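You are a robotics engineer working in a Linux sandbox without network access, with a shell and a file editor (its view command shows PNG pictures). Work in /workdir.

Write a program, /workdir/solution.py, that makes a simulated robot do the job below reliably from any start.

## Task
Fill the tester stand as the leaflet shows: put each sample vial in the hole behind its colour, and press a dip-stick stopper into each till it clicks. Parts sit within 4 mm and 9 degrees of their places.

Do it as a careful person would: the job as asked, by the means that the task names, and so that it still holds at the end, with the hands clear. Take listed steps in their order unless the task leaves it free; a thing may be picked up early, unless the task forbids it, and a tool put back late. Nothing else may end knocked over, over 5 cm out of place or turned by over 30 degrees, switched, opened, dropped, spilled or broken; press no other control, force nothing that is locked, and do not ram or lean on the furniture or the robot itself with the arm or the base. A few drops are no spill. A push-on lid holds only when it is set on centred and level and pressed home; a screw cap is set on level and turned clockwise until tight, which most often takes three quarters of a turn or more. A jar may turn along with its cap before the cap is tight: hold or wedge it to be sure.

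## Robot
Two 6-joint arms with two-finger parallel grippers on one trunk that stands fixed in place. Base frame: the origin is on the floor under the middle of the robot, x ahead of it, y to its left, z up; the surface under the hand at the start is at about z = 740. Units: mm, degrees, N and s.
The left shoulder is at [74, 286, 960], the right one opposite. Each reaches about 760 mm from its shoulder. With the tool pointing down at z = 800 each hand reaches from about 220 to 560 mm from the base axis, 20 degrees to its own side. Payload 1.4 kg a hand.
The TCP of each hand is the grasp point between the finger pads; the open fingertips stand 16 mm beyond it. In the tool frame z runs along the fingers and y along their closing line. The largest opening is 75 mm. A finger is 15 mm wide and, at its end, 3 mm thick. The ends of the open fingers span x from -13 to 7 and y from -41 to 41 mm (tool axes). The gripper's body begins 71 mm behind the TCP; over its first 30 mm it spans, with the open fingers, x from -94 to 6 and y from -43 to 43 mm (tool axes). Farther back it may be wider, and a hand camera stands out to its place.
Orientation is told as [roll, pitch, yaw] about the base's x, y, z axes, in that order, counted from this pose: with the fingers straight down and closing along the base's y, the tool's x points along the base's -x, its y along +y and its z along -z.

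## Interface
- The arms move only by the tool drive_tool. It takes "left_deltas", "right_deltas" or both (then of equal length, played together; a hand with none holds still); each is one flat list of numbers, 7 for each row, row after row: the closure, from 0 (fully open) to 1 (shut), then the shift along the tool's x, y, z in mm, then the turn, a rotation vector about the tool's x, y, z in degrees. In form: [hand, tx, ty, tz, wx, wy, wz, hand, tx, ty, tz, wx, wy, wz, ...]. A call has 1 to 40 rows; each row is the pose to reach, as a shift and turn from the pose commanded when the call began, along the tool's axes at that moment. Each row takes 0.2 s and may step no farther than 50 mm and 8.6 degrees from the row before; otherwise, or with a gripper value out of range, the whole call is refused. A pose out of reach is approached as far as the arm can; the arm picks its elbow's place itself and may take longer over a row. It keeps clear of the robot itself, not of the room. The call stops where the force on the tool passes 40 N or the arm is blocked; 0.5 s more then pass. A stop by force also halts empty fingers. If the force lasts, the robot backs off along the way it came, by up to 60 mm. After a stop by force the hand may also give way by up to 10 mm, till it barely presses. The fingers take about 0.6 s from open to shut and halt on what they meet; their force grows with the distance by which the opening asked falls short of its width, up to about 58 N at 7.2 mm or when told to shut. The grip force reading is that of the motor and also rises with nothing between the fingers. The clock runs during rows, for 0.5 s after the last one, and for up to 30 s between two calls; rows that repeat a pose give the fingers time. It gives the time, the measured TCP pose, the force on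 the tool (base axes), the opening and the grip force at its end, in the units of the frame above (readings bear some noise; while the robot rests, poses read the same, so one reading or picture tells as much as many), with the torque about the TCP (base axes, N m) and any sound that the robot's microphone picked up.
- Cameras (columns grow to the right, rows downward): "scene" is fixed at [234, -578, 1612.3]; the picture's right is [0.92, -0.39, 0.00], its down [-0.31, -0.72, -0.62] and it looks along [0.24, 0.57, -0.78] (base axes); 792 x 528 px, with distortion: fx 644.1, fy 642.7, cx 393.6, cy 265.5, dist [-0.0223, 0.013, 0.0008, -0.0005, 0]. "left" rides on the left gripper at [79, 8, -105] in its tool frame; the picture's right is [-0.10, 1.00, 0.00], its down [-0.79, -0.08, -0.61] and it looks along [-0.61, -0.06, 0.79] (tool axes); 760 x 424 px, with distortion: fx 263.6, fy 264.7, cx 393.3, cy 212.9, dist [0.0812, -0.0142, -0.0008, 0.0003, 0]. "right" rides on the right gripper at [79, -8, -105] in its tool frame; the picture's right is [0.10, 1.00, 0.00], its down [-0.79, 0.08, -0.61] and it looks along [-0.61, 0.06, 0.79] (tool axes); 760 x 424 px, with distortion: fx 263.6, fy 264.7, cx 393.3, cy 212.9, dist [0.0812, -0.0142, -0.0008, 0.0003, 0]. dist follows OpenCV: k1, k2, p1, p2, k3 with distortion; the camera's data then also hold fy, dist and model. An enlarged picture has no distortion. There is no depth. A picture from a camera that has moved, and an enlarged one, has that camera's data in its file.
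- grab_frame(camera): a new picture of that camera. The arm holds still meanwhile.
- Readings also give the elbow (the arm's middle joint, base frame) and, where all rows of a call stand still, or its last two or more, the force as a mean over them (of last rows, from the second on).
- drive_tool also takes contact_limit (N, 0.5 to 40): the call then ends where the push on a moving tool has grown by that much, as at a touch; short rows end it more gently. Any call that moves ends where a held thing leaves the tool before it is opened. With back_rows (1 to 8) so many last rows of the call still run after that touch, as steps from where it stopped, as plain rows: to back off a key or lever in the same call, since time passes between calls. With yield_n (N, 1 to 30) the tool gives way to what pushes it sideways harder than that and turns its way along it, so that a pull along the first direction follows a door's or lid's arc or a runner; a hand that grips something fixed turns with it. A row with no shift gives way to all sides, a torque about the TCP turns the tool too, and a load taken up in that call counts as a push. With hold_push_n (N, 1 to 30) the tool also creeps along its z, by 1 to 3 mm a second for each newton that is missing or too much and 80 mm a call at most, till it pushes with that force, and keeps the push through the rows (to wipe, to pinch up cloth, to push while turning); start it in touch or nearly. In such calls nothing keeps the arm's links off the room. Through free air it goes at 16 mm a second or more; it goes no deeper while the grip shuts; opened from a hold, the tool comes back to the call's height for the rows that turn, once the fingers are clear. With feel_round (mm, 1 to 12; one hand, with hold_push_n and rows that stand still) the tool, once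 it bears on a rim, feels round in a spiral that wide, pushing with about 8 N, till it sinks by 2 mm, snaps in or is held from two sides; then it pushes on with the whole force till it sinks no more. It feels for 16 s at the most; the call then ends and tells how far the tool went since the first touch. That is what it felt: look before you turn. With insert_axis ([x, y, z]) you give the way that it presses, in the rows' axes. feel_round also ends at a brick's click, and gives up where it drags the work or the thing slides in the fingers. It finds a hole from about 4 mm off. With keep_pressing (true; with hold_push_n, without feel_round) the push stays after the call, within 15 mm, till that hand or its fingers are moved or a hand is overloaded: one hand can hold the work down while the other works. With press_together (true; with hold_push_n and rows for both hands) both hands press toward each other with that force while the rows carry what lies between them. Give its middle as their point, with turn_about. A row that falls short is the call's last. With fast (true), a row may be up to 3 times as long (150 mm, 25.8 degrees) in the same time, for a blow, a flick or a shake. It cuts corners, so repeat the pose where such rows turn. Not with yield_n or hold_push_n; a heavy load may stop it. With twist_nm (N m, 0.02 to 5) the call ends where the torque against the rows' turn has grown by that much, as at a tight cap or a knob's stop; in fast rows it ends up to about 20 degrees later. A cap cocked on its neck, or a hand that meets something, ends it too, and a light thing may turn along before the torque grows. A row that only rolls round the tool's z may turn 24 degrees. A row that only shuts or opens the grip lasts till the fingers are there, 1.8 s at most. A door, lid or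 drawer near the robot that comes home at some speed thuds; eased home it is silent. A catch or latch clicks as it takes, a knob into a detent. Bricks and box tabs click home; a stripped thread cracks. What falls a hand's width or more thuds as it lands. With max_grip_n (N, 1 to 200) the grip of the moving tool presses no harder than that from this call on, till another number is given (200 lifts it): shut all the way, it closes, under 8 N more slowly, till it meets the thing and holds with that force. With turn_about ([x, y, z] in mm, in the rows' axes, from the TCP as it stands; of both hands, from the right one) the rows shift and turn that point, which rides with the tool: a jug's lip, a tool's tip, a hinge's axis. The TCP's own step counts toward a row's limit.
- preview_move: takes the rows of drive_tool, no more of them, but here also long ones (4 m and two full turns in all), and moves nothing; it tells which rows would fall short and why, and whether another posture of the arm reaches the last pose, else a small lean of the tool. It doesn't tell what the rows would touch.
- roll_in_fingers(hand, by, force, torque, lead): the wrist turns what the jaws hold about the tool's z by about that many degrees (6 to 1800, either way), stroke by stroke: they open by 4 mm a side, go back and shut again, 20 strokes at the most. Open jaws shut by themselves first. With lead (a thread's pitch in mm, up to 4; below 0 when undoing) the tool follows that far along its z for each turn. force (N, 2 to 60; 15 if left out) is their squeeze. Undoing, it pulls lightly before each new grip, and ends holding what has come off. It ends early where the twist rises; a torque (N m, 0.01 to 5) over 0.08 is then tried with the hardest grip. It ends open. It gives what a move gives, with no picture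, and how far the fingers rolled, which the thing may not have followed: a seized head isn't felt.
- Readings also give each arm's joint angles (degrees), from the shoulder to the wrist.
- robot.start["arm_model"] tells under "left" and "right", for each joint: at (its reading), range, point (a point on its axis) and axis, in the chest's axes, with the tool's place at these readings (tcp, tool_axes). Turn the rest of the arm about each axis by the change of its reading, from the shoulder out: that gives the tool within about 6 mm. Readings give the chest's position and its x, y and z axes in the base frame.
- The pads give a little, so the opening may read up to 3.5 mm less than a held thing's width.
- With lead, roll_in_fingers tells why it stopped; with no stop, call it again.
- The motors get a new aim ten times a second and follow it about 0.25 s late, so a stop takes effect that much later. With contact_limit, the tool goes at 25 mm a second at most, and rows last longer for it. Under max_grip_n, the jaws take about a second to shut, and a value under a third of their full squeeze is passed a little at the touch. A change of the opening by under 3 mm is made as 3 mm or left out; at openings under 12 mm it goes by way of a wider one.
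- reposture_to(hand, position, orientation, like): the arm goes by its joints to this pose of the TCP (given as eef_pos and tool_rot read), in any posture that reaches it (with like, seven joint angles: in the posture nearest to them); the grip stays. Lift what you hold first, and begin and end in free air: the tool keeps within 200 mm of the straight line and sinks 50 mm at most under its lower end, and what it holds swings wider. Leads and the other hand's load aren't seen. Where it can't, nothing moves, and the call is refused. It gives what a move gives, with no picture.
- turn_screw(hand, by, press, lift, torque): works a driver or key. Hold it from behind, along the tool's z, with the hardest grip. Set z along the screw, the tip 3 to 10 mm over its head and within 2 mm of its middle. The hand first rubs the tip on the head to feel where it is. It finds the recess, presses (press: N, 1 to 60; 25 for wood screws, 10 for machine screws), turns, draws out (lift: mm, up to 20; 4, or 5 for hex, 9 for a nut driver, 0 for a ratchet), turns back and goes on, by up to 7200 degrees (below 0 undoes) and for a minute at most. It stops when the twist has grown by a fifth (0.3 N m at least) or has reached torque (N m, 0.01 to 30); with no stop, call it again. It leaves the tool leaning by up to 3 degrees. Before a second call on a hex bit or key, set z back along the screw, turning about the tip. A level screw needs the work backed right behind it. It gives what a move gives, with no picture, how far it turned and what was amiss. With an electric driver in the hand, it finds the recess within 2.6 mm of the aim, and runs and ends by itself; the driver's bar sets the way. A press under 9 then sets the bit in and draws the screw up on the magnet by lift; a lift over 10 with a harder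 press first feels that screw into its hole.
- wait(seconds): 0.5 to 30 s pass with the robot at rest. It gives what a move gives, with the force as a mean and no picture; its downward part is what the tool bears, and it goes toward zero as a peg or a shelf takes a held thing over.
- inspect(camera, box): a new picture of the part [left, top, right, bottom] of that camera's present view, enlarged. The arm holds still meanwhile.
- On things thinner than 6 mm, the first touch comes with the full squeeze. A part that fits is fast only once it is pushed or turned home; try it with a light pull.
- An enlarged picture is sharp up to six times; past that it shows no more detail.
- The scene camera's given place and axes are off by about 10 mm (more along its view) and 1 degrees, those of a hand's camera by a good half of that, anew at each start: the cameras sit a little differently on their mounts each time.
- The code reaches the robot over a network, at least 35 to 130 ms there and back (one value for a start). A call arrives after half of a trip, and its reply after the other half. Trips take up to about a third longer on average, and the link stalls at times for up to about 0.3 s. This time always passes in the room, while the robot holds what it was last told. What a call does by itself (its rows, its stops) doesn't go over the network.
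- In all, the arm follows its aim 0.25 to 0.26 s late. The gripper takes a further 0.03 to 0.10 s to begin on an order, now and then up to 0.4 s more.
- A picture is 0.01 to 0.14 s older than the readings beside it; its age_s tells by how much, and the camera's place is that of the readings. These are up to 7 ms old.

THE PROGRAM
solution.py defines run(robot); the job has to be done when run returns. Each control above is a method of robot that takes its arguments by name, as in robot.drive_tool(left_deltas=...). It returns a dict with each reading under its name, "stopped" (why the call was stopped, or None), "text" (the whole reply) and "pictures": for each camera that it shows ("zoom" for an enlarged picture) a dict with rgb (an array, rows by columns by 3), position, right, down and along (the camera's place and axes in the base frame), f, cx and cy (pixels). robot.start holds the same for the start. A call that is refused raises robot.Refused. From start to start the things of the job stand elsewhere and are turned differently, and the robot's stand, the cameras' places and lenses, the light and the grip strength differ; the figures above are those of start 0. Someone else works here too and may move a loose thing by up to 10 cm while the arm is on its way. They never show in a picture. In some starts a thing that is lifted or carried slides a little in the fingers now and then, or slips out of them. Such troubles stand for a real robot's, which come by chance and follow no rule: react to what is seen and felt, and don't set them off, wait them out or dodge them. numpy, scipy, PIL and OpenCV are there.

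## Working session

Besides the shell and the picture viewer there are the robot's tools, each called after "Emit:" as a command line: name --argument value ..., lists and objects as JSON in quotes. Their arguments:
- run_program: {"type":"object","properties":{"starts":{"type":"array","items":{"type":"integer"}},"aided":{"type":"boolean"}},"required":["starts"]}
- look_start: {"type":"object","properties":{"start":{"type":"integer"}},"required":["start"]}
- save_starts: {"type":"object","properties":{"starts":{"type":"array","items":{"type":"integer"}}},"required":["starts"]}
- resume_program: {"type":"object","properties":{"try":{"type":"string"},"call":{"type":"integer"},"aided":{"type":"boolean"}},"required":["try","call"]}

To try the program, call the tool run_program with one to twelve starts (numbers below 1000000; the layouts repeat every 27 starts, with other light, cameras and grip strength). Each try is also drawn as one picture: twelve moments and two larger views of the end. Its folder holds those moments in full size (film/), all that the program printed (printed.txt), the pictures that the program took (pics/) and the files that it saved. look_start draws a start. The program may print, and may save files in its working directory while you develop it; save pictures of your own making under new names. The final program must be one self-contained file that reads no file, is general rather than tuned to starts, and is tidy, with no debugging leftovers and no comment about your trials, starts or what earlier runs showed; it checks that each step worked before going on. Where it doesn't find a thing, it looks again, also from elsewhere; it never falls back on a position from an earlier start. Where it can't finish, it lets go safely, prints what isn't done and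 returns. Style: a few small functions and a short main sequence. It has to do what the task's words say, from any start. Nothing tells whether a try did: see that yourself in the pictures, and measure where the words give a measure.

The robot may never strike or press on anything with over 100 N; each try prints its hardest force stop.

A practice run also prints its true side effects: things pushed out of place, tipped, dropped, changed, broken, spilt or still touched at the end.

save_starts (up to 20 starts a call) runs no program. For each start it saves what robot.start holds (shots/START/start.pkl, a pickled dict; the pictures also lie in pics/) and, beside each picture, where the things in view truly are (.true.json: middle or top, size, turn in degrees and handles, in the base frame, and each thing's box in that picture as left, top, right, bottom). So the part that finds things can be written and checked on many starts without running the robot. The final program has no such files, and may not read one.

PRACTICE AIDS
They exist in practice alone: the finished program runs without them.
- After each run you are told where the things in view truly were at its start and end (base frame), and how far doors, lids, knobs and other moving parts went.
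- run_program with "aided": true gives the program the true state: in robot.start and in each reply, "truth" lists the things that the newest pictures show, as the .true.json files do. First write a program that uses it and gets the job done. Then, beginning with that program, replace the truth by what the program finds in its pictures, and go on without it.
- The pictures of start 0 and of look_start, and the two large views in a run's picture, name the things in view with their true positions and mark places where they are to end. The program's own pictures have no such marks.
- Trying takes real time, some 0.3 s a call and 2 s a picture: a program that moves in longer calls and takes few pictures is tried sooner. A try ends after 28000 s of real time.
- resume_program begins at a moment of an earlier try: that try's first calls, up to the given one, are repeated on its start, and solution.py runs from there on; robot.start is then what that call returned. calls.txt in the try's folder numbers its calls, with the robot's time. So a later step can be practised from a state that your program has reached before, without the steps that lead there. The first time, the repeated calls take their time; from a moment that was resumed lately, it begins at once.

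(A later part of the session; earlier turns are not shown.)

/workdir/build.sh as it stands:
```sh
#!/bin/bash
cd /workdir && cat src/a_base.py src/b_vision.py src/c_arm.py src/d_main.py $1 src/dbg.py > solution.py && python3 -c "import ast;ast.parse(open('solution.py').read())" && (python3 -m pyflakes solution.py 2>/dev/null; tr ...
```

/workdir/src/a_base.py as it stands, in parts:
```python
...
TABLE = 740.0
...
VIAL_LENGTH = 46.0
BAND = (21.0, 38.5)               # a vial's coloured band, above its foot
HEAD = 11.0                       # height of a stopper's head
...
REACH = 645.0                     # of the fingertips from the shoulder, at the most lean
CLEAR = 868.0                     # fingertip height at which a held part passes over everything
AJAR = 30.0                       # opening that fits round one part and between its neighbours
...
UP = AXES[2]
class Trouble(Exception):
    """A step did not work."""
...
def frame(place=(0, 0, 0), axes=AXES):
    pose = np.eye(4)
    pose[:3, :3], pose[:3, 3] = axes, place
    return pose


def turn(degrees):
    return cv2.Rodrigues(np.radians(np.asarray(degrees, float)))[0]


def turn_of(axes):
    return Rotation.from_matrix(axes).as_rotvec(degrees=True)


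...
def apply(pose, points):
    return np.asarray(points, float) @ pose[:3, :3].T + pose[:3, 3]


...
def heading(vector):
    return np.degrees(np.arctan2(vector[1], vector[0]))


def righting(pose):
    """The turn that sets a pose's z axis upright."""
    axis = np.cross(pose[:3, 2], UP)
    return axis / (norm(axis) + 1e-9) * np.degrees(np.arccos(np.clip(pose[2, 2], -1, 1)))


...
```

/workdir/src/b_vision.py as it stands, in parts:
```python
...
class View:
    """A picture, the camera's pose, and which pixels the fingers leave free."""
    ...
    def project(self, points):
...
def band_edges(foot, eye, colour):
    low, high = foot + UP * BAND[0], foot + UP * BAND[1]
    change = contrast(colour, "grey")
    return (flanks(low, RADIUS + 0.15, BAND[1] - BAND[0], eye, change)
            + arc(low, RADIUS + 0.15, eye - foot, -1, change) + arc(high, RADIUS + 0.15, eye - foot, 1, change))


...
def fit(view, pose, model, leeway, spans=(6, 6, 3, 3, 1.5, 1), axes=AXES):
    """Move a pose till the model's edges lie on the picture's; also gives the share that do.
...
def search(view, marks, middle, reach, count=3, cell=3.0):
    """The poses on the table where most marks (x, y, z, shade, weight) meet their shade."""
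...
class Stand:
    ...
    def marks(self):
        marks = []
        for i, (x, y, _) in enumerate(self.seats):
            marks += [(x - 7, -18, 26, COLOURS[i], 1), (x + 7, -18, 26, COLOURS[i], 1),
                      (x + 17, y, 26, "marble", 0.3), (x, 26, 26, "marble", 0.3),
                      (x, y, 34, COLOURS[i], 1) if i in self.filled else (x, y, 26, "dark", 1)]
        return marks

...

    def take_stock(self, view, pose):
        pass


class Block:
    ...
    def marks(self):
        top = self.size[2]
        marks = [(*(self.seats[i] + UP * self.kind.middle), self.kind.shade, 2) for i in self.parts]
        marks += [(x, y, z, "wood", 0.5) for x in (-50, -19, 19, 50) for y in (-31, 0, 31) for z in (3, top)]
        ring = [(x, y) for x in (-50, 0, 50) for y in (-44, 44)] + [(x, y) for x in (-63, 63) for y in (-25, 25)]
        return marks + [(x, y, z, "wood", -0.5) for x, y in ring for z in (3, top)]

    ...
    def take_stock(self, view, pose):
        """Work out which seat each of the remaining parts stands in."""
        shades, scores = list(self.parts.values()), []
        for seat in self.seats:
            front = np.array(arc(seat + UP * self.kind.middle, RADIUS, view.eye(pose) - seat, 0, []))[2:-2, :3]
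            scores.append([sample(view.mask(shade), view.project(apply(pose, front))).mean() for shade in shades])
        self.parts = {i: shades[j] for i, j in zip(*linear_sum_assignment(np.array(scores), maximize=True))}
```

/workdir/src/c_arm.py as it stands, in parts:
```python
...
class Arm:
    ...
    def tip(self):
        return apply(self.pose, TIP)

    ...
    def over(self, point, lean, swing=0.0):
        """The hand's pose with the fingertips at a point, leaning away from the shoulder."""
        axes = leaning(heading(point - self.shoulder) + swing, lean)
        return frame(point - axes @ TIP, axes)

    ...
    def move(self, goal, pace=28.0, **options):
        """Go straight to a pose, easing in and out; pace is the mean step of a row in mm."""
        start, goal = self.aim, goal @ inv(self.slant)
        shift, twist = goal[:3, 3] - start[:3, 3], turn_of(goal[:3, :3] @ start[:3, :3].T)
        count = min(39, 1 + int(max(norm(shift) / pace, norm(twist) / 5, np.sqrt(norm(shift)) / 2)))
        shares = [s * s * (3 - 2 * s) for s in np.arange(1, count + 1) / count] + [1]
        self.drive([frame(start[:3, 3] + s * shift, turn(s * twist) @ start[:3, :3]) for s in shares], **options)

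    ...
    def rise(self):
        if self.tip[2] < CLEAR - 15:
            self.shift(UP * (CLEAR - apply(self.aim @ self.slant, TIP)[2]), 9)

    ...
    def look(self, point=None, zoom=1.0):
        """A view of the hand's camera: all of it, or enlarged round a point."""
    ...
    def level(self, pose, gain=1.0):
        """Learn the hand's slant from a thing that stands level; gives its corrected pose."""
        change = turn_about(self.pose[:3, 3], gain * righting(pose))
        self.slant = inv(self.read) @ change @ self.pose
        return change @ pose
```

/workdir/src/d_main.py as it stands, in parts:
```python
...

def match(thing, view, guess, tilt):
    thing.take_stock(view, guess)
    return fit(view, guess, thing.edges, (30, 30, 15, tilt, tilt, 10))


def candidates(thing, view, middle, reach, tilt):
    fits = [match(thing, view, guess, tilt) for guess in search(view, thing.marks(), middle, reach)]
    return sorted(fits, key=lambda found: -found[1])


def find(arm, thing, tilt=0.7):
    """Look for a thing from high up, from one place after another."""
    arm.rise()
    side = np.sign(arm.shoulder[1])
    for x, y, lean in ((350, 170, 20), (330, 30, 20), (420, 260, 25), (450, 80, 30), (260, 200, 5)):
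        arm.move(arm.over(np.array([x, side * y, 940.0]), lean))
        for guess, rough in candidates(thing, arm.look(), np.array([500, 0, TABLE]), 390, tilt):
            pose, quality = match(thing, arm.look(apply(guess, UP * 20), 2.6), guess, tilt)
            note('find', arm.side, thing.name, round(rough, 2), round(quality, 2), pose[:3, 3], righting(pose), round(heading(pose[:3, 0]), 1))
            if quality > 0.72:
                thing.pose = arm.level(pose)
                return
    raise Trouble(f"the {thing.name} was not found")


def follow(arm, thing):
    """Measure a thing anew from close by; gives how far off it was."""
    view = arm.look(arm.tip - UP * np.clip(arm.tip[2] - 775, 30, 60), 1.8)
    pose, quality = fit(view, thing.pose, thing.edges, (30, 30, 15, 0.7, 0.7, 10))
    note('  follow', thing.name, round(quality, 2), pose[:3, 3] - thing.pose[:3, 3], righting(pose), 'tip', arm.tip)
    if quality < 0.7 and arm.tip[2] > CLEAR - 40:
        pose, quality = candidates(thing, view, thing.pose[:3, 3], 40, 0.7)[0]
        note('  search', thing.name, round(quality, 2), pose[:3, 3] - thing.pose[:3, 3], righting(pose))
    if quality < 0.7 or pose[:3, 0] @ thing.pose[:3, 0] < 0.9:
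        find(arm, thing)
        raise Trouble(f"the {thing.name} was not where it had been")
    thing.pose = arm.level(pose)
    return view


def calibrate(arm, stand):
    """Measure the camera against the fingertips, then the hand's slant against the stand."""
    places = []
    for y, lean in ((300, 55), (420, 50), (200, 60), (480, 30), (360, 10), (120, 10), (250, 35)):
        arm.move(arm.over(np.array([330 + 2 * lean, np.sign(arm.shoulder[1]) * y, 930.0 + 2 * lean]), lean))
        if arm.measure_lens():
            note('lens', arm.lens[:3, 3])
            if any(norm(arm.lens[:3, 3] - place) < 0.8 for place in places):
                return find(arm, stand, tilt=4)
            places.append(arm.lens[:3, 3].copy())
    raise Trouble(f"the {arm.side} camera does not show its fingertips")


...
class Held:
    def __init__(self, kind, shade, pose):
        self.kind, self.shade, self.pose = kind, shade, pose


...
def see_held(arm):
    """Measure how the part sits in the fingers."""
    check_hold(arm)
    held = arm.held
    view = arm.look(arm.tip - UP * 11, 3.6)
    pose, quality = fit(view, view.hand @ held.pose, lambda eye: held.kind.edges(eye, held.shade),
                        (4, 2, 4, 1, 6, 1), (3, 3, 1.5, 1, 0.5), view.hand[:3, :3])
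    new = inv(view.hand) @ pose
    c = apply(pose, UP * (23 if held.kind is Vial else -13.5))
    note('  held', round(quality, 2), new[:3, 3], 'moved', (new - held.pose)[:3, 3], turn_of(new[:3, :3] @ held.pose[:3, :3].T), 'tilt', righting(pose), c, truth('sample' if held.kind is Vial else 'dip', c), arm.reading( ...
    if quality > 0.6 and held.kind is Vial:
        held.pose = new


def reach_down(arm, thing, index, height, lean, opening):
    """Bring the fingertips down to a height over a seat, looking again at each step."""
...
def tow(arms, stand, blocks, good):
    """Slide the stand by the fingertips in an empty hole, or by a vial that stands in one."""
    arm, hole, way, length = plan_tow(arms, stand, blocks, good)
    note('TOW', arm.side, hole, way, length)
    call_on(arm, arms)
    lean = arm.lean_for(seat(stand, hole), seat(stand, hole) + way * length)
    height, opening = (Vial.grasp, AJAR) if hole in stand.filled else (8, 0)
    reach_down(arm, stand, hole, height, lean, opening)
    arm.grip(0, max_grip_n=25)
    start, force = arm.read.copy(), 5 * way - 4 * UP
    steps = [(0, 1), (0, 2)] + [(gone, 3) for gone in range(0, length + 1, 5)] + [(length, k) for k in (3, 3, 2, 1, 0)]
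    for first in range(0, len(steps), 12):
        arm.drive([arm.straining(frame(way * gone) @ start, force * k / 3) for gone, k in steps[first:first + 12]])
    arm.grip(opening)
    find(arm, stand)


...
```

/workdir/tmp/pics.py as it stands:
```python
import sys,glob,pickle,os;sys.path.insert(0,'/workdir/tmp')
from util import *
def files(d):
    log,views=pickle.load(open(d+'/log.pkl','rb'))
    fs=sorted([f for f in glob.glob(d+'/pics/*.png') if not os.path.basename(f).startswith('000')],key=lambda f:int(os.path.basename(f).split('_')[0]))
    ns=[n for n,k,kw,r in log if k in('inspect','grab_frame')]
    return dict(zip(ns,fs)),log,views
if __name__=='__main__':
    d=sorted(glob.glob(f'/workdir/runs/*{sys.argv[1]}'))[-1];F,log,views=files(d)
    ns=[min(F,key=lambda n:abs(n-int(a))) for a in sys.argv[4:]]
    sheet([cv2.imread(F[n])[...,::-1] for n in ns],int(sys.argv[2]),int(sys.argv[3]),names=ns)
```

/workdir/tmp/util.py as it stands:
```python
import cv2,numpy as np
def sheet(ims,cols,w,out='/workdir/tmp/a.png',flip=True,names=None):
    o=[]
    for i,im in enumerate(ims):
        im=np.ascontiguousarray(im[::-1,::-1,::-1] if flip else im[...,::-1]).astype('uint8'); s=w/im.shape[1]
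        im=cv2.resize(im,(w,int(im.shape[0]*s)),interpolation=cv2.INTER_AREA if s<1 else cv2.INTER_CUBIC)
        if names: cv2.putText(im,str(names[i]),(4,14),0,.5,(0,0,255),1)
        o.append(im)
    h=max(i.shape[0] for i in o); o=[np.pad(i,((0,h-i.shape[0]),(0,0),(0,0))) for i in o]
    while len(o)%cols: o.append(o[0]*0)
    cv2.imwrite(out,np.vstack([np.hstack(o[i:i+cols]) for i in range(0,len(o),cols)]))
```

```bash
cd /workdir; cut -c1-200 runs/011_start0/log.txt | head -60; echo ......; cut -c1-200 runs/011_start22/log.txt | tail -48
```

```text
[3] lens [  76.4   -8.2 -104.3]
[7] lens [  76.3   -8.2 -104.3]
[10] find right tester stand 0.81 0.98 [502.4 -81.6 748.5] [-0.7  2.4  0. ] 160.2
[13] find right stopper block 0.95 0.99 [ 436.1 -265.5  742.6] [ 0.3 -0.1  0. ] -68.3
[16] lens [ 81.3   9.5 -98.2]
[18] lens [ 81.4   9.6 -98.2]
[21] find left tester stand 0.79 0.82 [499.9 -90.5 743.9] [ 0.1  1.1 -0. ] 162.0
[24] find left vial block 0.84 0.92 [495.1 171.9 739.3] [ 0.3  0.  -0. ] -59.6
[24] TOW left 2 [-0.5  0.9  0. ] 40
[26]   follow tester stand 0.19 [-0.4  2.5 -0.3] [ 0.3  1.1 -0. ] tip [ 508.8 -101.3  855.9]
[26]   search tester stand 0.89 [-7.7 -5.4  4.8] [ 0.2  0.1 -0. ]
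[27]     miss 38 [-0.1 -1.6  2.5]
[28]   follow tester stand 0.87 [ 0.2  0.1 -0.2] [-0.1  0.   0. ] tip [ 499.2 -110.   801.8]
[29]     miss 19 [-0.1 -1.5 -0.4]
[30]   follow tester stand 0.83 [-0.   0.7  0.5] [ 0.  -0.1  0. ] tip [ 499.  -109.5  780.1]
[31]     miss 8 [-0.  -0.7 -0.6]
[32]   follow tester stand 0.82 [ 0.7  0.8 -0.2] [-0. -0.  0.] tip [ 499.1 -108.2  769.2]
[33]     miss 0 [-0.2 -0.8  4.3]
[34]   follow tester stand 0.81 [ 0.6  0.9 -0.5] [ 0. -0.  0.] tip [ 499.8 -107.3  765.6]
[34] TROUBLE the fingers did not get to their place on the tester stand
[34] TOW left 2 [-0.6  0.8  0. ] 35
[37]   follow tester stand 0.87 [ 0.8 -0.6  0.1] [ 0.   0.1 -0. ] tip [ 499.4 -106.1  853.7]
[38]     miss 38 [0.3 0.1 4.5]
[39]   follow tester stand 0.87 [-0.1  0.3  0.2] [-0.1 -0.   0. ] tip [ 501.3 -106.1  803.8]
[40]     miss 19 [ 3.2 -1.6 -1. ]
[41]   follow tester stand 0.84 [-0.4  0.2  0.1] [ 0.1 -0.1  0. ] tip [ 504.2 -107.6  779.5]
[42]     miss 8 [ 0.2  0.4 -2.8]
[43]   follow tester stand 0.81 [-0.1 -0.2  0.4] [ 0. -0.  0.] tip [ 501.  -105.2  766.6]
[44]     miss 0 [0.9 0.2 3.9]
[45]   follow tester stand 0.81 [-0.   0.2 -0.5] [-0. -0.  0.] tip [ 501.9 -105.8  765.8]
[45] TROUBLE the fingers did not get to their place on the tester stand
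[45] TOW left 2 [-0.6  0.8  0. ] 35
[48]   follow tester stand 0.86 [ 0.3 -1.   0.1] [ 0.   0.2 -0. ] tip [ 500.4 -104.6  851.8]
[49]     miss 38 [ 2.2 -1.7  4.6]
[50]   follow tester stand 0.87 [-0.9 -0.4 -0. ] [-0. -0.  0.] tip [ 502.5 -108.3  804.3]
[51]     miss 19 [ 1.7 -0.8  2.6]
[52]   follow tester stand 0.85 [-0.3 -0.2 -0.1] [ 0.1 -0.1  0. ] tip [ 501.3 -108.2  782.8]
[53]     miss 8 [ 1.  -0.4 -1.6]
[54]   follow tester stand 0.82 [-0.2  0.3  0.3] [-0.1 -0.   0. ] tip [ 500.6 -107.8  767.6]
[55]     miss 0 [ 1.  -1.   4.2]
[56]   follow tester stand 0.81 [-0.2 -0.5 -0.3] [ 0. -0.  0.] tip [ 500.3 -108.3  765.8]
[56] TROUBLE the fingers did not get to their place on the tester stand
[56] TOW left 2 [-0.6  0.8  0. ] 35
[59]   follow tester stand 0.87 [ 0.7  0.  -0.1] [ 0.   0.1 -0. ] tip [ 499.6 -107.5  858.5]
[60]     miss 38 [ 0.2 -1.   0.9]
[61]   follow tester stand 0.87 [-0.2  0.1 -0.2] [-0.   0.1  0. ] tip [ 499.8 -108.6  799.9]
[62]     miss 19 [ 1.7 -0.2 -1.7]
[63]   follow tester stand 0.83 [1.  1.1 0.4] [ 0.  -0.1  0. ] tip [ 500.9 -107.8  778.6]
[64]     miss 8 [ 1.4 -1.   0.2]
[65]   follow tester stand 0.82 [ 0.1  0.6 -0.3] [-0.  -0.1  0. ] tip [ 501.6 -107.6  769.5]
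[66]     miss 0 [ 0.5 -0.6  4.6]
[67]   follow tester stand 0.81 [ 0.1 -0.1 -0.1] [ 0.  0. -0.] tip [ 500.9 -106.6  765.5]
[67] TROUBLE the fingers did not get to their place on the tester stand
[67] TOW left 2 [-0.6  0.8  0. ] 35
[70]   follow tester stand 0.87 [-0.  -0.9 -0. ] [ 0.   0.1 -0. ] tip [ 501.  -106.3  859.5]
[71]     miss 38 [ 1.2 -0.3 -0.2]
[72]   follow tester stand 0.87 [0.  0.4 0.3] [-0.1  0.   0. ] tip [ 501.5 -106.9  798.9]
[73]     miss 19 [ 0.6 -0.5 -0.2]
[74]   follow tester stand 0.83 [-0.2 -0.3  0.1] [ 0.  -0.1  0. ] tip [ 501.  -107.2  780.4]
[75]     miss 8 [ 0.1 -0.1 -1.1]
......
[390]   follow tester stand 0.82 [-0.6  0.9  0.1] [-0.1  0.   0. ] tip [410.4 -68.1 833.1]
[391]   held 1.0 [ 5.9  0.4 20.5] moved [0.5 0.4 1.9] [-1.7  1.   0.8] tilt [-0.7 -1.8  0. ] [411.4 -67.  814.9] [([409.0, -65.0, 821.0], 2)] 12.8
[392]     miss 18 [0.7 0.1 0.5]
[393]   follow tester stand 0.81 [-0.4  0.8 -0.4] [-0.1 -0.2  0. ] tip [410.4 -67.3 810.3]
[394]   held 0.78 [ 6.   0.5 18.7] moved [0.5 0.5 0.1] [-1.7 -7.   0.7] tilt [-5.   5.2  0. ] [412.7 -64.9 794.4] [([410.0, -65.0, 799.0], 2)] 12.8
[395]     miss 11 [ 0.9  0.1 -0.2]
[396]     in [3.2 1.9 1.3] [ 0.3 -0.1  2.5]
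[397]   held 0.45 [ 7.3  1.3 20.3] moved [1.9 1.3 1.7] [ 1.6  4.6 -1. ] tilt [ 4.1 -1.7  0. ] [412.4 -64.2 774.9] [([413.0, -62.0, 782.0], 2)] 12.8
[399]     press 12 [-0.6 -1.5 -2.1] [-0.7 -0.1 -0.1] [ 0.6  0.9 11.9]
[400]    !! {'heard': 'snap'}
[400]     press 21 [-2.1 -3.5 -4.3] [-1.2  0.4  0. ] [-0.5  0.2 19.3]
[401]     rest [ 0.   0.7 -0.4]
[402]   held 0.46 [ 9.2 -0.1 18.7] moved [ 3.7 -0.1  0. ] [-0.1 -1.7  0.1] tilt [-0.7  2.6  0. ] [412.3 -66.  774.8] [([412.0, -63.0, 781.0], 1)] 12.6
[404] TAKE right white 3 5 421 {np.int64(3): 'white'}
[406]   follow stopper block 0.94 [-3.2 -5.5  0.7] [-0.1  0.1  0. ] tip [ 463.7 -196.9  852.9]
[407]     miss 38 [3.1 0.9 2.2]
[408]   follow stopper block 0.95 [ 0.2  1.1 -0.1] [ 0.6 -0.   0. ] tip [ 465.8 -202.6  823.5]
[409]     miss 19 [ 0.2 -1.7  0.1]
[410]   follow stopper block 0.93 [-0.2 -0.3 -0.1] [ 0.1 -0.   0. ] tip [ 463.4 -203.1  801.5]
[411]     miss 8 [-0.2 -0.   0.9]
[412]   follow stopper block 0.9 [-0.2  1.6  0.1] [ 0.1 -0.1  0. ] tip [ 462.9 -201.5  791.3]
[413]     miss 0 [ 0.7 -0.9  0.7]
[414]   follow stopper block 0.89 [-0.4  0.5 -0.2] [ 0.  -0.1  0. ] tip [ 463.5 -200.6  783. ]
[414] grasp [ 5.9  1.4 18.2]
[416]   held 0.15 [ 6.1  1.9 18. ] moved [ 0.2  1.9 -0.2] [ 0.3 -0.8 -0.2] tilt [ 0.2  1.2 -0. ] [ 465.9 -197.8  767.7] [([465.0, -200.0, 773.0], 1)] 12.8
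[418]   held 0.93 [ 5.8  0.2 19.4] moved [-0.1  0.2  1.2] [-1.1  0.3  0.5] tilt [-1.3 -1.2  0. ] [ 464.3 -200.1  848.8] [([461.0, -199.0, 854.0], 2)] 12.8
[420]   follow tester stand 0.86 [1.4 0.3 1.2] [-0.4  0.1  0. ] tip [389.2 -95.  866. ]
[421]   held 1.0 [ 5.3  0.3 20.6] moved [-0.6  0.3  2.4] [-1.1  0.7  0.5] tilt [-0.3 -1.7  0. ] [391.3 -93.2 848.4] [([390.0, -93.0, 854.0], 2)] 12.8
[422]     miss 55 [0.8 1.  4.5]
[423]   follow tester stand 0.87 [-0.2  0.2 -0.6] [-0.1 -0.1  0. ] tip [391.6 -93.7 851.3]
[424]   held 1.0 [ 5.3  0.3 20.5] moved [-0.6  0.3  2.3] [-1.2  0.7  0.5] tilt [-0.4 -1.3  0. ] [393.6 -91.8 833.9] [([392.0, -91.0, 840.0], 1)] 12.6
[425]     miss 46 [-0.2  0.3 -0.3]
[426]   follow tester stand 0.86 [ 0.3 -0.   0.3] [-0.  0.  0.] tip [390.6 -94.4 837. ]
[427]   held 0.98 [ 4.9  0.3 21.3] moved [-0.9  0.3  3.2] [-1.1  1.5  0.5] tilt [ 0.1 -2.   0. ] [393.  -92.2 818.9] [([391.0, -92.0, 826.0], 1)] 12.6
[428]     miss 41 [0.8 0.8 0.6]
[429]   follow tester stand 0.87 [ 0.1 -0.2 -0.2] [-0.  0.  0.] tip [391.6 -94.  833.4]
[430]   held 1.0 [ 5.6  0.2 19.9] moved [-0.3  0.2  1.7] [-1.1  0.5  0.5] tilt [-0.5 -1.1  0. ] [393.2 -92.4 816.4] [([392.0, -91.0, 822.0], 1)] 12.6
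[431]     miss 18 [-0.1  0.5  0.2]
[432]   follow tester stand 0.87 [ 0.1  0.1 -0.1] [ 0.   0.1 -0. ] tip [390.9 -94.5 809.6]
[433]   held 0.6 [ 5.2  0.3 21.1] moved [-0.6  0.3  2.9] [-0.9  2.8  0.5] tilt [ 0.9 -3.2  0. ] [392.7 -92.7 791.7] [([392.0, -91.0, 798.0], 1)] 12.6
[434]     miss 11 [0.2 0.3 0.5]
[435]     in [3.1 2.2 1.4] [-0.9 -0.4  3.2]
[436]   held 0.29 [ 7.6  1.9 16.9] moved [ 1.8  1.9 -1.3] [-0.8  2.3  0.5] tilt [ 0.3 -1.9  0. ] [391.8 -91.5 777.6] [([395.0, -89.0, 782.0], 1)] 12.6
[438]     press 12 [-1.6 -1.9 -1.7] [-0.8  0.2  0.1] [-0.4  0.4 11.2]
[439]    !! {'heard': 'snap'}
[439]     press 21 [-3.6 -3.5 -4.4] [-1.4  0.6  0.1] [-2.2 -1.8 18.7]
[440]     rest [-1.6 -0.1 -1.1]
[441]   held 0.22 [ 8.4  1.9 19.5] moved [2.5 1.9 1.3] [0.1 2.  0. ] tilt [ 1.3 -1.2  0. ] [391.8 -93.1 774. ] [([394.0, -91.0, 781.0], 1)] 12.6
```

View /workdir/runs/011_start22/film.png

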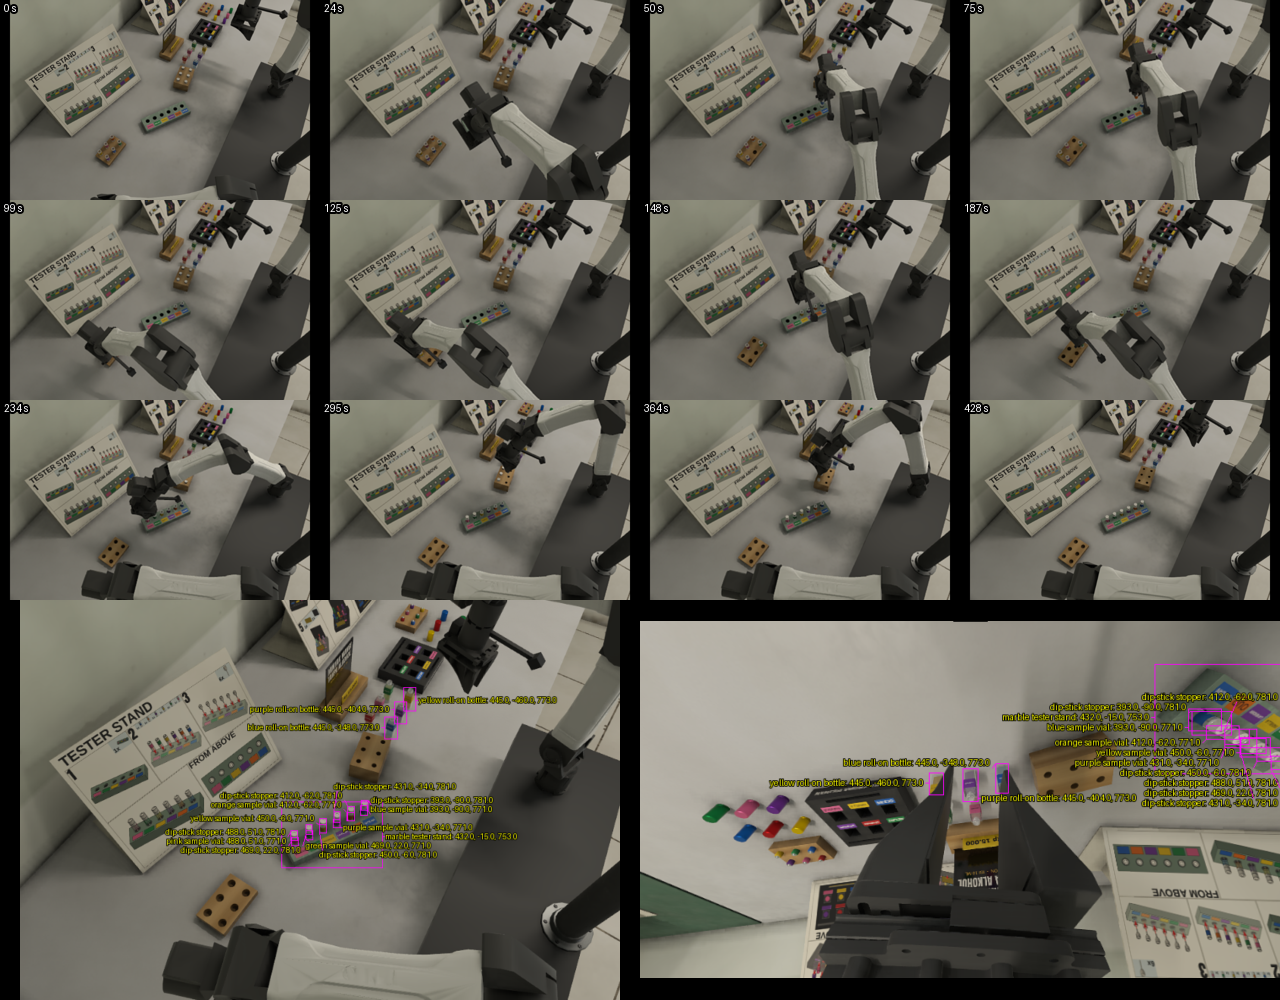

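```bash
cd /workdir && for s in 0 7 22; do grep -c snap runs/011_start$s/log.txt; grep -E "TROUBLE|NO CLICK" runs/011_start$s/log.txt | cut -d']' -f2 | sort | uniq -c; grep -E " in |press 2|press 3" runs/011_start$s/log.txt | cut -c1-100; done; grep -A14 "TAKE left" runs/011_start0/log.txt | grep -v miss | cut -c1-190 | head -42
```

```text
4
      6  TROUBLE the fingers did not get to their place on the tester stand
      6  TROUBLE the vial block was not where it had been
[160]     in [ 2.2 -1.2  3.8] [-1.2  1.3  0.4]
[191]     in [ 0.9 -1.1  0.7] [ 0.7 -0.9  0.8]
[222]     in [-0.3 -2.2  0.8] [-5.2  6.5  1.2]
[253]     in [1.5 0.6 0.3] [-5.5  5.2  0.9]
[288]     in [2.1 1.9 0.9] [-2.3 -0.7  2.3]
[292]     press 21 [-6.5 -0.8 -7.4] [-0.6  1.9  0.1] [-0.2 -0.2 19.4]
[327]     in [3.3 2.3 1. ] [ 0.5 -0.1  3.3]
[331]     press 21 [-6.8 -1.7 -6.1] [-0.6  1.6  0.1] [ 0.2  0.  19. ]
[366]     in [2.3 2.8 0.5] [1.  1.2 3.7]
[370]     press 21 [-5.4 -2.9 -6.3] [-0.7  1.5 -0. ] [ 1.   0.4 18.6]
[405]     in [2.1 1.5 1.4] [0.2 0.2 1.1]
[409]     press 21 [-7.6 -2.7 -5.6] [-0.7  1.7  0.2] [ 0.8  0.7 17.6]
[410]     press 24 [-8.7 -3.1 -8.1] [-0.8  2.   0. ] [ 0.5 -0.6 20.7]
6
      1  TROUBLE the vial did not go in
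[52]     in [ 0.6 -0.4  3.2] [ 1.6 -1.7  2.1]
[83]     in [ 1.1 -0.6  0.5] [-7.9  6.6  3.2]
[114]     in [ 0.9 -0.7  8.4] [-3.7  3.   0.6]
[131]     in [-0.1 -0.4  1.5] [-0.1 -0.4  1.6]
[162]     in [ 1.  -0.5  0.9] [ 1.9 -1.4  4.5]
[193]     in [1.1 0.2 1.3] [ 0.5 -0.4  2.3]
[224]     in [0.9 0.3 1.2] [ 0.  -0.1  4.6]
[259]     in [1.9 2.4 1.3] [ 0.4 -0.7  1.9]
[263]     press 21 [ -7.9  -4.5 -10.4] [-1.6  1.8  0.3] [ 0.4  1.4 20.2]
[298]     in [2.6 0.3 0.8] [0.2 1.2 1.5]
[302]     press 21 [-7.8 -1.2 -9.3] [-0.9  2.   0.2] [ 0.8  1.4 18.7]
[337]     in [1.3 1.6 1.3] [1.2 1.4 3.3]
[341]     press 21 [-6.7 -3.2 -8.6] [-1.3  1.8  0.2] [-0.4 -0.3 18.1]
[376]     in [2.  0.8 1.3] [1.6 1.  2.5]
[380]     press 21 [-7.3 -1.8 -8.3] [-0.9  2.   0.2] [ 1.  -0.1 20.2]
[415]     in [2.4 1.5 0.6] [0.5 0.8 2.6]
[419]     press 21 [-8.  -1.1 -8.2] [-1.   1.9  0.6] [-3.1 -2.2 19.1]
[454]     in [0.9 1.3 0.9] [-1.1 -1.9  1.4]
[458]     press 21 [-6.  -3.2 -8.4] [-1.   1.7  0.3] [-1.4 -0.3 18.1]
6
[50]     in [-0.1 -0.7  0.9] [ 0.6 -0.5  2.6]
[81]     in [ 0.5 -0.5  0.8] [ 1.4 -1.1  2.9]
[112]     in [ 0.4 -0.8  0.2] [-0.3  1.2  2.1]
[143]     in [ 0.4 -0.9  0.4] [-1.4  0.8  2.7]
[174]     in [0.4 0.7 0.8] [-0.5 -0.7  2.7]
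[205]     in [ 0.6 -1.3  1. ] [ 3.4 -2.   1.5]
[240]     in [2.6 1.8 1.2] [-1.5  0.2  2.8]
[244]     press 21 [-3.1 -3.2 -6.6] [-1.3  0.6  0.1] [-2.6 -1.2 20.4]
[279]     in [1.9 1.6 1.1] [-0.2 -0.2  2.6]
[283]     press 21 [-2.3 -3.7 -5.4] [-1.5  0.4  0.1] [-1.2 -0.6 20.2]
[318]     in [2.9 2.4 0.9] [-0.1  0.4  2.5]
[322]     press 21 [-3.5 -4.3 -5.2] [-1.4  0.6  0.1] [-0.3 -0.8 20.3]
[357]     in [2.  1.4 1.2] [-1.4 -0.7  2.5]
[361]     press 21 [-3.1 -3.9 -4.8] [-1.4  0.4  0.1] [ 0.9  0.9 20.4]
[396]     in [3.2 1.9 1.3] [ 0.3 -0.1  2.5]
[400]     press 21 [-2.1 -3.5 -4.3] [-1.2  0.4  0. ] [-0.5  0.2 19.3]
[435]     in [3.1 2.2 1.4] [-0.9 -0.4  3.2]
[439]     press 21 [-3.6 -3.5 -4.4] [-1.4  0.6  0.1] [-2.2 -1.8 18.7]
[132] TAKE left yellow 2 2 602 {np.int64(0): 'orange', np.int64(1): 'pink', np.int64(2): 'yellow', np.int64(3): 'green', np.int64(4): 'blue', np.int64(5): 'purple'}
[134]   follow vial block 0.93 [-4.6 -3.7  2.8] [ 0.1  0.2 -0. ] tip [494.7 220.7 854.6]
[136]   follow vial block 0.96 [0.2 0.1 0.1] [-0.  0.  0.] tip [492.9 213.5 820.6]
[138]   follow vial block 0.96 [ 0.1  0.  -0.1] [ 0.  -0.1  0. ] tip [488.9 214.4 797.5]
[140]   follow vial block 0.97 [0.2 0.5 0.1] [-0. -0.  0.] tip [489.4 214.9 788.1]
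[142]   follow vial block 0.98 [0.2 0.5 0.2] [ 0. -0.  0.] tip [490.9 215.2 779.6]
[142] grasp [22.1  0.8 44.3]
[144]   held 1.0 [23.4  0.7 42.4] moved [ 1.3  0.7 -1.9] [-0.6 -3.   0.4] tilt [-0.1  3.4  0. ] [491.8 214.2 771.1] [([492.0, 217.0, 768.0], 1)] 12.9
[146]   held 1.0 [23.3  0.8 42.4] moved [-0.1  0.  -0. ] [-0.1 -0.2  0. ] tilt [-0.4  3.2  0. ] [491.4 217.4 856.5] [([491.0, 219.0, 853.0], 1)] 12.9
[148]   follow tester stand 0.84 [ 3.7 -3.9  4.4] [ 0.2  0.5 -0. ] tip [ 502.  -106.4  862.2]
[149]   held 1.0 [23.3  0.8 42.6] moved [-0.   0.   0.2] [-0.1  0.2  0. ] tilt [-0.2 -0.1  0. ] [ 502.5 -106.3  857. ] [([504.0, -97.0, 850.0], 4)] 12.9
--
[163] TAKE left purple 5 3 572 {np.int64(0): 'orange', np.int64(1): 'pink', np.int64(3): 'green', np.int64(4): 'blue', np.int64(5): 'purple'}
[165]   follow vial block 0.94 [-1.4  0.5 -0.9] [-0.   0.1  0. ] tip [458.1 196.5 851.4]
[167]   follow vial block 0.97 [-0.4 -1.  -0.2] [ 0.1 -0.   0. ] tip [458.6 195.4 821.9]
[169]   follow vial block 0.97 [0.1 0.2 0.1] [ 0.  -0.1  0. ] tip [455.9 196.2 801. ]
[171]   follow vial block 0.96 [ 0.1  0.1 -0. ] [ 0.1 -0.2  0. ] tip [454.9 196.7 785.9]
[173]   follow vial block 0.96 [-0.1 -0.3  0. ] [ 0. -0.  0.] tip [455.8 196.3 779.4]
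[173] grasp [19.5 -0.2 46.5]
[175]   held 1.0 [20.3 -0.  44.4] moved [ 0.8 -0.  -2.1] [ 0.1 -3.  -0. ] tilt [ 0.8  3.1 -0. ] [456.7 195.7 770.4] [([457.0, 199.0, 768.0], 0)] 12.5
[177]   held 0.97 [20.3 -0.  44.6] moved [-0.1  0.   0.2] [-0.   0.1  0. ] tilt [ 0.5  2.  -0. ] [454.7 198.5 855.1] [([454.0, 200.0, 852.0], 1)] 12.5
[179]   follow tester stand 0.84 [-0.1  0.2 -0.5] [-0.1  0.2  0. ] tip [470.4 -99.7 871.9]
[180]   held 0.97 [20.3 -0.  44.6] moved [0. 0. 0.] [-0. -0.  0.] tilt [ 0.4  0.1 -0. ] [470.2 -99.4 862.8] [([473.0, -91.0, 857.0], 3)] 12.5
--
[194] TAKE left orange 0 4 541 {np.int64(0): 'orange', np.int64(1): 'pink', np.int64(3): 'green', np.int64(4): 'blue'}
[196]   follow vial block 0.89 [-3.9  0.5  0.2] [ 0.3  0.1 -0. ] tip [528.6 150.8 850. ]
[198]   follow vial block 0.92 [-0.  -0.3  0. ] [-0.  -0.1  0. ] tip [524.5 152.1 824.6]
[200]   follow vial block 0.94 [-0.1  0.1 -0.1] [-0. -0.  0.] tip [524.2 153.9 799.2]
[202]   follow vial block 0.95 [-0.3 -0.4 -0.3] [-0.  -0.1  0. ] tip [526.  152.8 789. ]
[204]   follow vial block 0.96 [ 0.3 -0.2  0.4] [-0.   0.1  0. ] tip [524.6 153.1 780.1]
[204] grasp [18.3 -1.3 47.3]
[206]   held 1.0 [16.6 -0.4 45.4] moved [-1.7 -0.4 -1.9] [ 0.3 -2.7 -0.1] tilt [ 1.2  2.3 -0. ] [525.7 150.6 770.5] [([526.0, 155.0, 768.0], 0)] 12.5
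[208]   held 1.0 [16.6 -0.4 45.5] moved [-0.   0.   0.1] [-0.1  0.1  0. ] tilt [ 0.9  1.4 -0. ] [525.  152.9 854.2] [([524.0, 156.0, 852.0], 1)] 12.5
[210]   follow tester stand 0.83 [-0.8 -0.2 -0.2] [-0.1  0.2  0. ] tip [434.5 -84.8 869.4]
[211]   held 1.0 [16.7 -0.3 45.5] moved [ 0.   0.  -0.1] [-0. -0.  0.] tilt [ 0.3 -0.1  0. ] [436.2 -85.8 860.7] [([439.0, -79.0, 856.0], 3)] 12.5
--
[225] TAKE left blue 4 5 510 {np.int64(1): 'pink', np.int64(3): 'green', np.int64(4): 'blue'}
[227]   follow vial block 0.94 [-1.   2.5 -0.1] [ 0.1  0.  -0. ] tip [468.  163.5 849. ]
[229]   follow vial block 0.96 [-0.1 -0.4 -0.4] [ 0.  0. -0.] tip [474.8 166.9 824.5]
[231]   follow vial block 0.97 [-0.3 -1.  -0.2] [ 0.1 -0.   0. ] tip [472.8 166.5 800.5]
[233]   follow vial block 0.96 [-0.3 -0.9  0.5] [ 0.  -0.2  0. ] tip [471.  166.  787.2]
[235]   follow vial block 0.97 [-0.2 -0.2 -0. ] [-0.1 -0.   0. ] tip [470.5 163.8 779.4]
```

```bash
cd /workdir && grep -A5 "TAKE right green" runs/011_start0/log.txt | cut -c1-190 | head -14; python3 tmp/pics.py 011_start0 2 760 92 95 99 34
```

```text
[91] TAKE right green 2 1 614 {np.int64(0): 'purple', np.int64(1): 'blue', np.int64(2): 'green', np.int64(3): 'yellow', np.int64(4): 'pink', np.int64(5): 'orange'}
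[93]   follow vial block 0.09 [ 11.9   9.6 -10.4] [ 0.1 -0.2  0. ] tip [497.9 128.5 856.2]
[93]   search vial block 0.89 [-4.  15.4 11.3] [-0.7 -0.2  0. ]
[96] find right vial block 0.82 0.94 [502.5 176.6 742.4] [-0.1  0.   0. ] 118.6
[96] TROUBLE the vial block was not where it had been
[96] TAKE right green 3 1 621 {np.int64(0): 'orange', np.int64(1): 'pink', np.int64(2): 'yellow', np.int64(3): 'green', np.int64(4): 'blue', np.int64(5): 'purple'}
[98]   follow vial block 0.15 [ 2.7  7.1 -7.2] [-0.4  0.1  0. ] tip [504.4 131.9 857. ]
[98]   search vial block 0.9 [-11.3  12.2   8.6] [-0.7 -0.1  0. ]
[101] find right vial block 0.84 0.94 [502.6 176.5 741.9] [-0.1  0.   0. ] 118.5
[101] TROUBLE the vial block was not where it had been
[101] TAKE right green 3 1 621 {np.int64(0): 'orange', np.int64(1): 'pink', np.int64(2): 'yellow', np.int64(3): 'green', np.int64(4): 'blue', np.int64(5): 'purple'}
[103]   follow vial block 0.15 [ 2.5  7.7 -7.1] [-0.4 -0.   0. ] tip [502.1 132.5 856.9]
[103]   search vial block 0.89 [-12.   12.2   9.4] [-0.6 -0.1  0. ]
[106] find right vial block 0.84 0.94 [502.5 176.4 741.6] [-0. -0.  0.] -61.5
```

View /workdir/tmp/a.png

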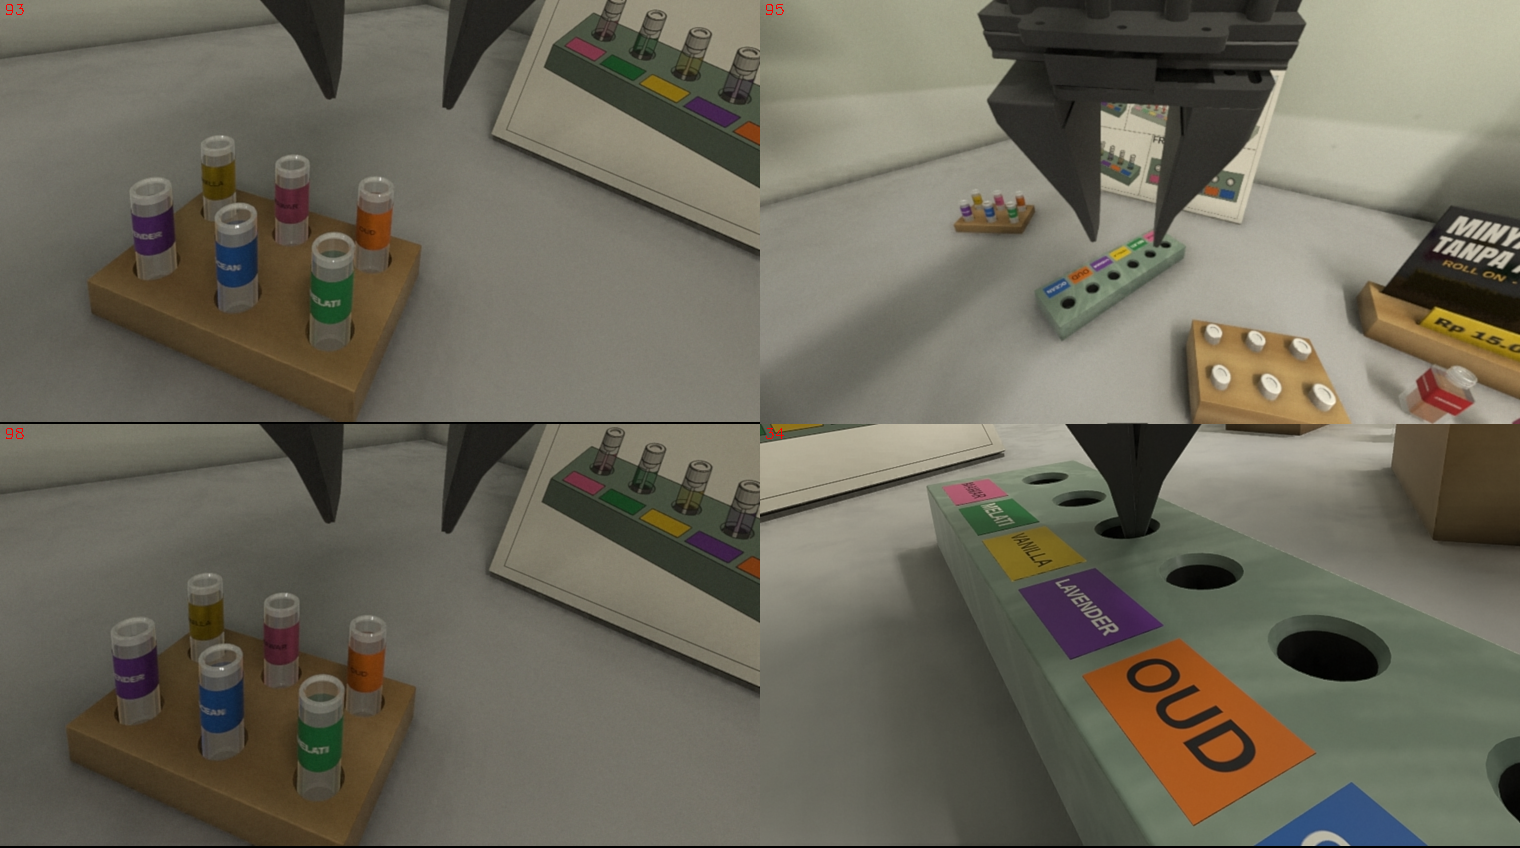

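```bash
cd /workdir && cat > tmp/off.py <<'EOF'
import sys,glob,pickle,re;sys.path.insert(0,'/workdir/tmp')
from pics import files
from util import sheet
exec(''.join(open(f'/workdir/src/{n}.py').read() for n in ('a_base','b_vision','c_arm','d_main')))
np.set_printoptions(precision=1, suppress=True, linewidth=200)
def note(*a): print(*a)
_c={}
def load(run):
    if run not in _c: _c[run]=files(f'/workdir/runs/{run}')
    return _c[run]
def view(run,n):
    F,log,V=load(run);pic,cast,cam,hand,op=V[n]
    return View(dict(pic,rgb=cv2.imread(F[n])[...,::-1]),cast,cam,hand,op)
def vec(s): return np.array([float(x) for x in s.split()])
def draw(v,pose,edges,col=(255,0,0),im=None):
    im=np.clip(v.rgb,0,255).astype('uint8').copy() if im is None else im
    for p in v.project(apply(pose,np.array(edges)[:,:3])): cv2.circle(im,(int(p[0]*16),int(p[1]*16)),10,col,-1,cv2.LINE_AA,4)
    return im
EOF
cat > tmp/t4.py <<'EOF'
exec(open('/workdir/tmp/off.py').read())
D=[]
for run in ('011_start0','011_start7','011_start22'):
    L=open(f'/workdir/runs/{run}/log.txt').read().split('\n')
    for i,l in enumerate(L):
        if 'TAKE' in l: col=l.split()[3]
        m=re.match(r'\[(\d+)\] grasp \[(.*)\]',l)
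        if m and col!='white':
            n=int(m[1]);v0=view(run,n);p=apply(v0.hand,vec(m[2]));held=inv(v0.hand)@frame(p,turn(UP*heading(v0.hand[:3,2])));held[1,3]=0
            D.append((view(run,n+2),held,col))
for R,B in ((7,(21,38.5)),(7.1,(21,38.5)),(7.1,(20.7,38.7)),(7.1,(21,39)),(7.05,(21,39)),(7.1,(21.2,38.2)),(7.1,(21.5,38.5))):
    RADIUS,BAND=R,B;o=[]
    for v,held,col in D:
        p,q=fit(v,v.hand@held,lambda e:band_edges(np.zeros(3),e,col),(4,2,4,1,6,1),(3,3,1.5,1,.5),v.hand[:3,:3])
        d=inv(v.hand@held)@p;o.append([*apply(d,UP*30)-UP*30,turn_of(d[:3,:3])[1],q*10])
    print(R,B,np.mean(o,0),np.std(o,0))
EOF
python3 tmp/t4.py
```

```text
7 (21, 38.5) [-1.   0.4  2.6 -3.1  9.6] [1.6 0.4 0.8 2.6 1.1]
7.1 (21, 38.5) [ 0.6  0.3  1.5 -2.2  9.7] [1.3 0.4 0.8 2.8 1. ]
7.1 (20.7, 38.7) [ 0.4  0.3  1.9 -4.3  9.7] [1.4 0.4 0.7 2.7 0.8]
7.1 (21, 39) [ 0.4  0.3  1.6 -4.3  9.7] [1.4 0.4 0.7 2.7 1. ]
7.05 (21, 39) [-0.4  0.3  2.1 -4.8  9.7] [1.5 0.4 0.7 2.6 0.8]
7.1 (21.2, 38.2) [0.8 0.3 1.2 0.1 9.6] [1.3 0.4 0.8 2.9 1.1]
7.1 (21.5, 38.5) [0.7 0.3 0.9 0.1 9.6] [1.3 0.4 0.8 3.  1.2]
```

```bash
cd /workdir && python3 - <<'EOF'
def sub(f,a,b):
    s=open(f).read();assert s.count(a)==1,(f,a,s.count(a));open(f,'w').write(s.replace(a,b))
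open('tmp/ed.py','w').write('''def sub(f,a,b):
    f='/workdir/src/'+{'a':'a_base','b':'b_vision','c':'c_arm','d':'d_main'}[f]+'.py'
    s=open(f).read();assert s.count(a)==1,(f,a,s.count(a));open(f,'w').write(s.replace(a,b))
def between(f,a,b,new):
    f='/workdir/src/'+{'a':'a_base','b':'b_vision','c':'c_arm','d':'d_main'}[f]+'.py'
    s=open(f).read();i=s.index(a);j=s.index(b,i+1) if b else len(s);open(f,'w').write(s[:i]+new+s[j:])
''')
exec(open('tmp/ed.py').read())
sub('a','BAND = (21.0, 38.5)','BAND = (21.4, 38.5)')
sub('a','CLEAR = 868.0','CLEAR = 878.0')
s=open('src/b_vision.py').read().replace('RADIUS + 0.15','RADIUS + 0.2');open('src/b_vision.py','w').write(s)
between('d','def match(','def calibrate(','''def match(thing, view, guess, tilt):
    if isinstance(thing, Block):
        thing.take_stock(view, guess)
    return fit(view, guess, thing.edges, (30, 30, 15, tilt, tilt, 10))


def candidates(thing, view, middle, reach, tilt):
    fits = [match(thing, view, guess, tilt) for guess in search(view, thing.marks(), middle, reach)]
    return [pose for pose, quality in sorted(fits, key=lambda found: -found[1])]


def accept(arm, thing, view, guess, tilt=0.7):
    """Take over a thing's pose if its edges bear it out."""
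    pose, quality = match(thing, view, guess, tilt)
    note('  fit', arm.side, thing.name, round(quality, 2), pose[:3, 3], (pose - guess)[:3, 3], righting(pose), round(heading(pose[:3, 0]), 1), 'tip', arm.tip)
    if quality > 0.7:
        thing.pose = arm.level(pose)
    return quality > 0.7


def find(arm, thing, tilt=0.7):
    """Look for a thing from high up, from one place after another."""
    arm.rise()
    side = np.sign(arm.shoulder[1])
    for x, y, lean in ((350, 170, 20), (330, 30, 20), (420, 260, 25), (450, 80, 30), (260, 200, 5)):
        arm.move(arm.over(np.array([x, side * y, 940.0]), lean))
        for guess in candidates(thing, arm.look(), np.array([500, 0, TABLE]), 390, tilt):
            if accept(arm, thing, arm.look(apply(guess, UP * 20), 2.6), guess, tilt):
                return
    raise Trouble(f"the {thing.name} was not found")


def follow(arm, thing):
    """Measure a thing anew from close by."""
    view = arm.look(arm.tip - UP * np.clip(arm.tip[2] - 775, 30, 70), 1.8)
    if accept(arm, thing, view, thing.pose):
        return
    if arm.tip[2] < CLEAR - 40 or not accept(arm, thing, view, candidates(thing, view, thing.pose[:3, 3], 40, 0.7)[0]):
        find(arm, thing)
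        raise Trouble(f"the {thing.name} was not where it had been")


''')
sub('b','''
    def take_stock(self, view, pose):
        pass
''','')
sub('b','{i: shades[j] for','{int(i): shades[j] for')
sub('d','''    if quality > 0.6 and held.kind is Vial:
        held.pose = new
''','''    if quality > 0.6 and held.kind is Vial:
        if held.seen is not None:
            held.pose = new @ inv(held.seen) @ held.pose
        held.seen = new
''')
sub('d','self.kind, self.shade, self.pose = kind, shade, pose','self.kind, self.shade, self.pose, self.seen = kind, shade, pose, None')
sub('d','else (8, 0)','else (11, 0)')
sub('d','''    if isinstance(thing, Block):
        thing.take_stock(view, guess)
''','''    if isinstance(thing, Block) and guess is not thing.pose:
        if thing.pose is not None and guess[:3, 0] @ thing.pose[:3, 0] < 0:
            guess = guess @ frame(axes=turn(UP * 180))
        thing.take_stock(view, guess)
''')
EOF
cat > tmp/sum.py <<'EOF'
import sys,glob,re,collections
for d in sorted(glob.glob(f'/workdir/runs/{sys.argv[1]}_*'),key=lambda d:int(d.split('start')[-1])):
    L=open(d+'/log.txt').read().split('\n')
    ev=[re.sub(r'\s+',' ',l)[:110] for l in L if re.search('TROUBLE|TOW|NO CLICK|!!|EVENT',l) and l.split('!!')[-1].strip()!="{'heard': 'snap'}"]
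    print(d.split('/')[-1],'snaps',sum('snap' in l for l in L),'arms',''.join(l.split()[2][0] for l in L if 'TAKE' in l))
    for e in ev[:int(sys.argv[2]) if len(sys.argv)>2 else 8]: print('    ',e)
EOF
./build.sh
```

```text
(no output)
```

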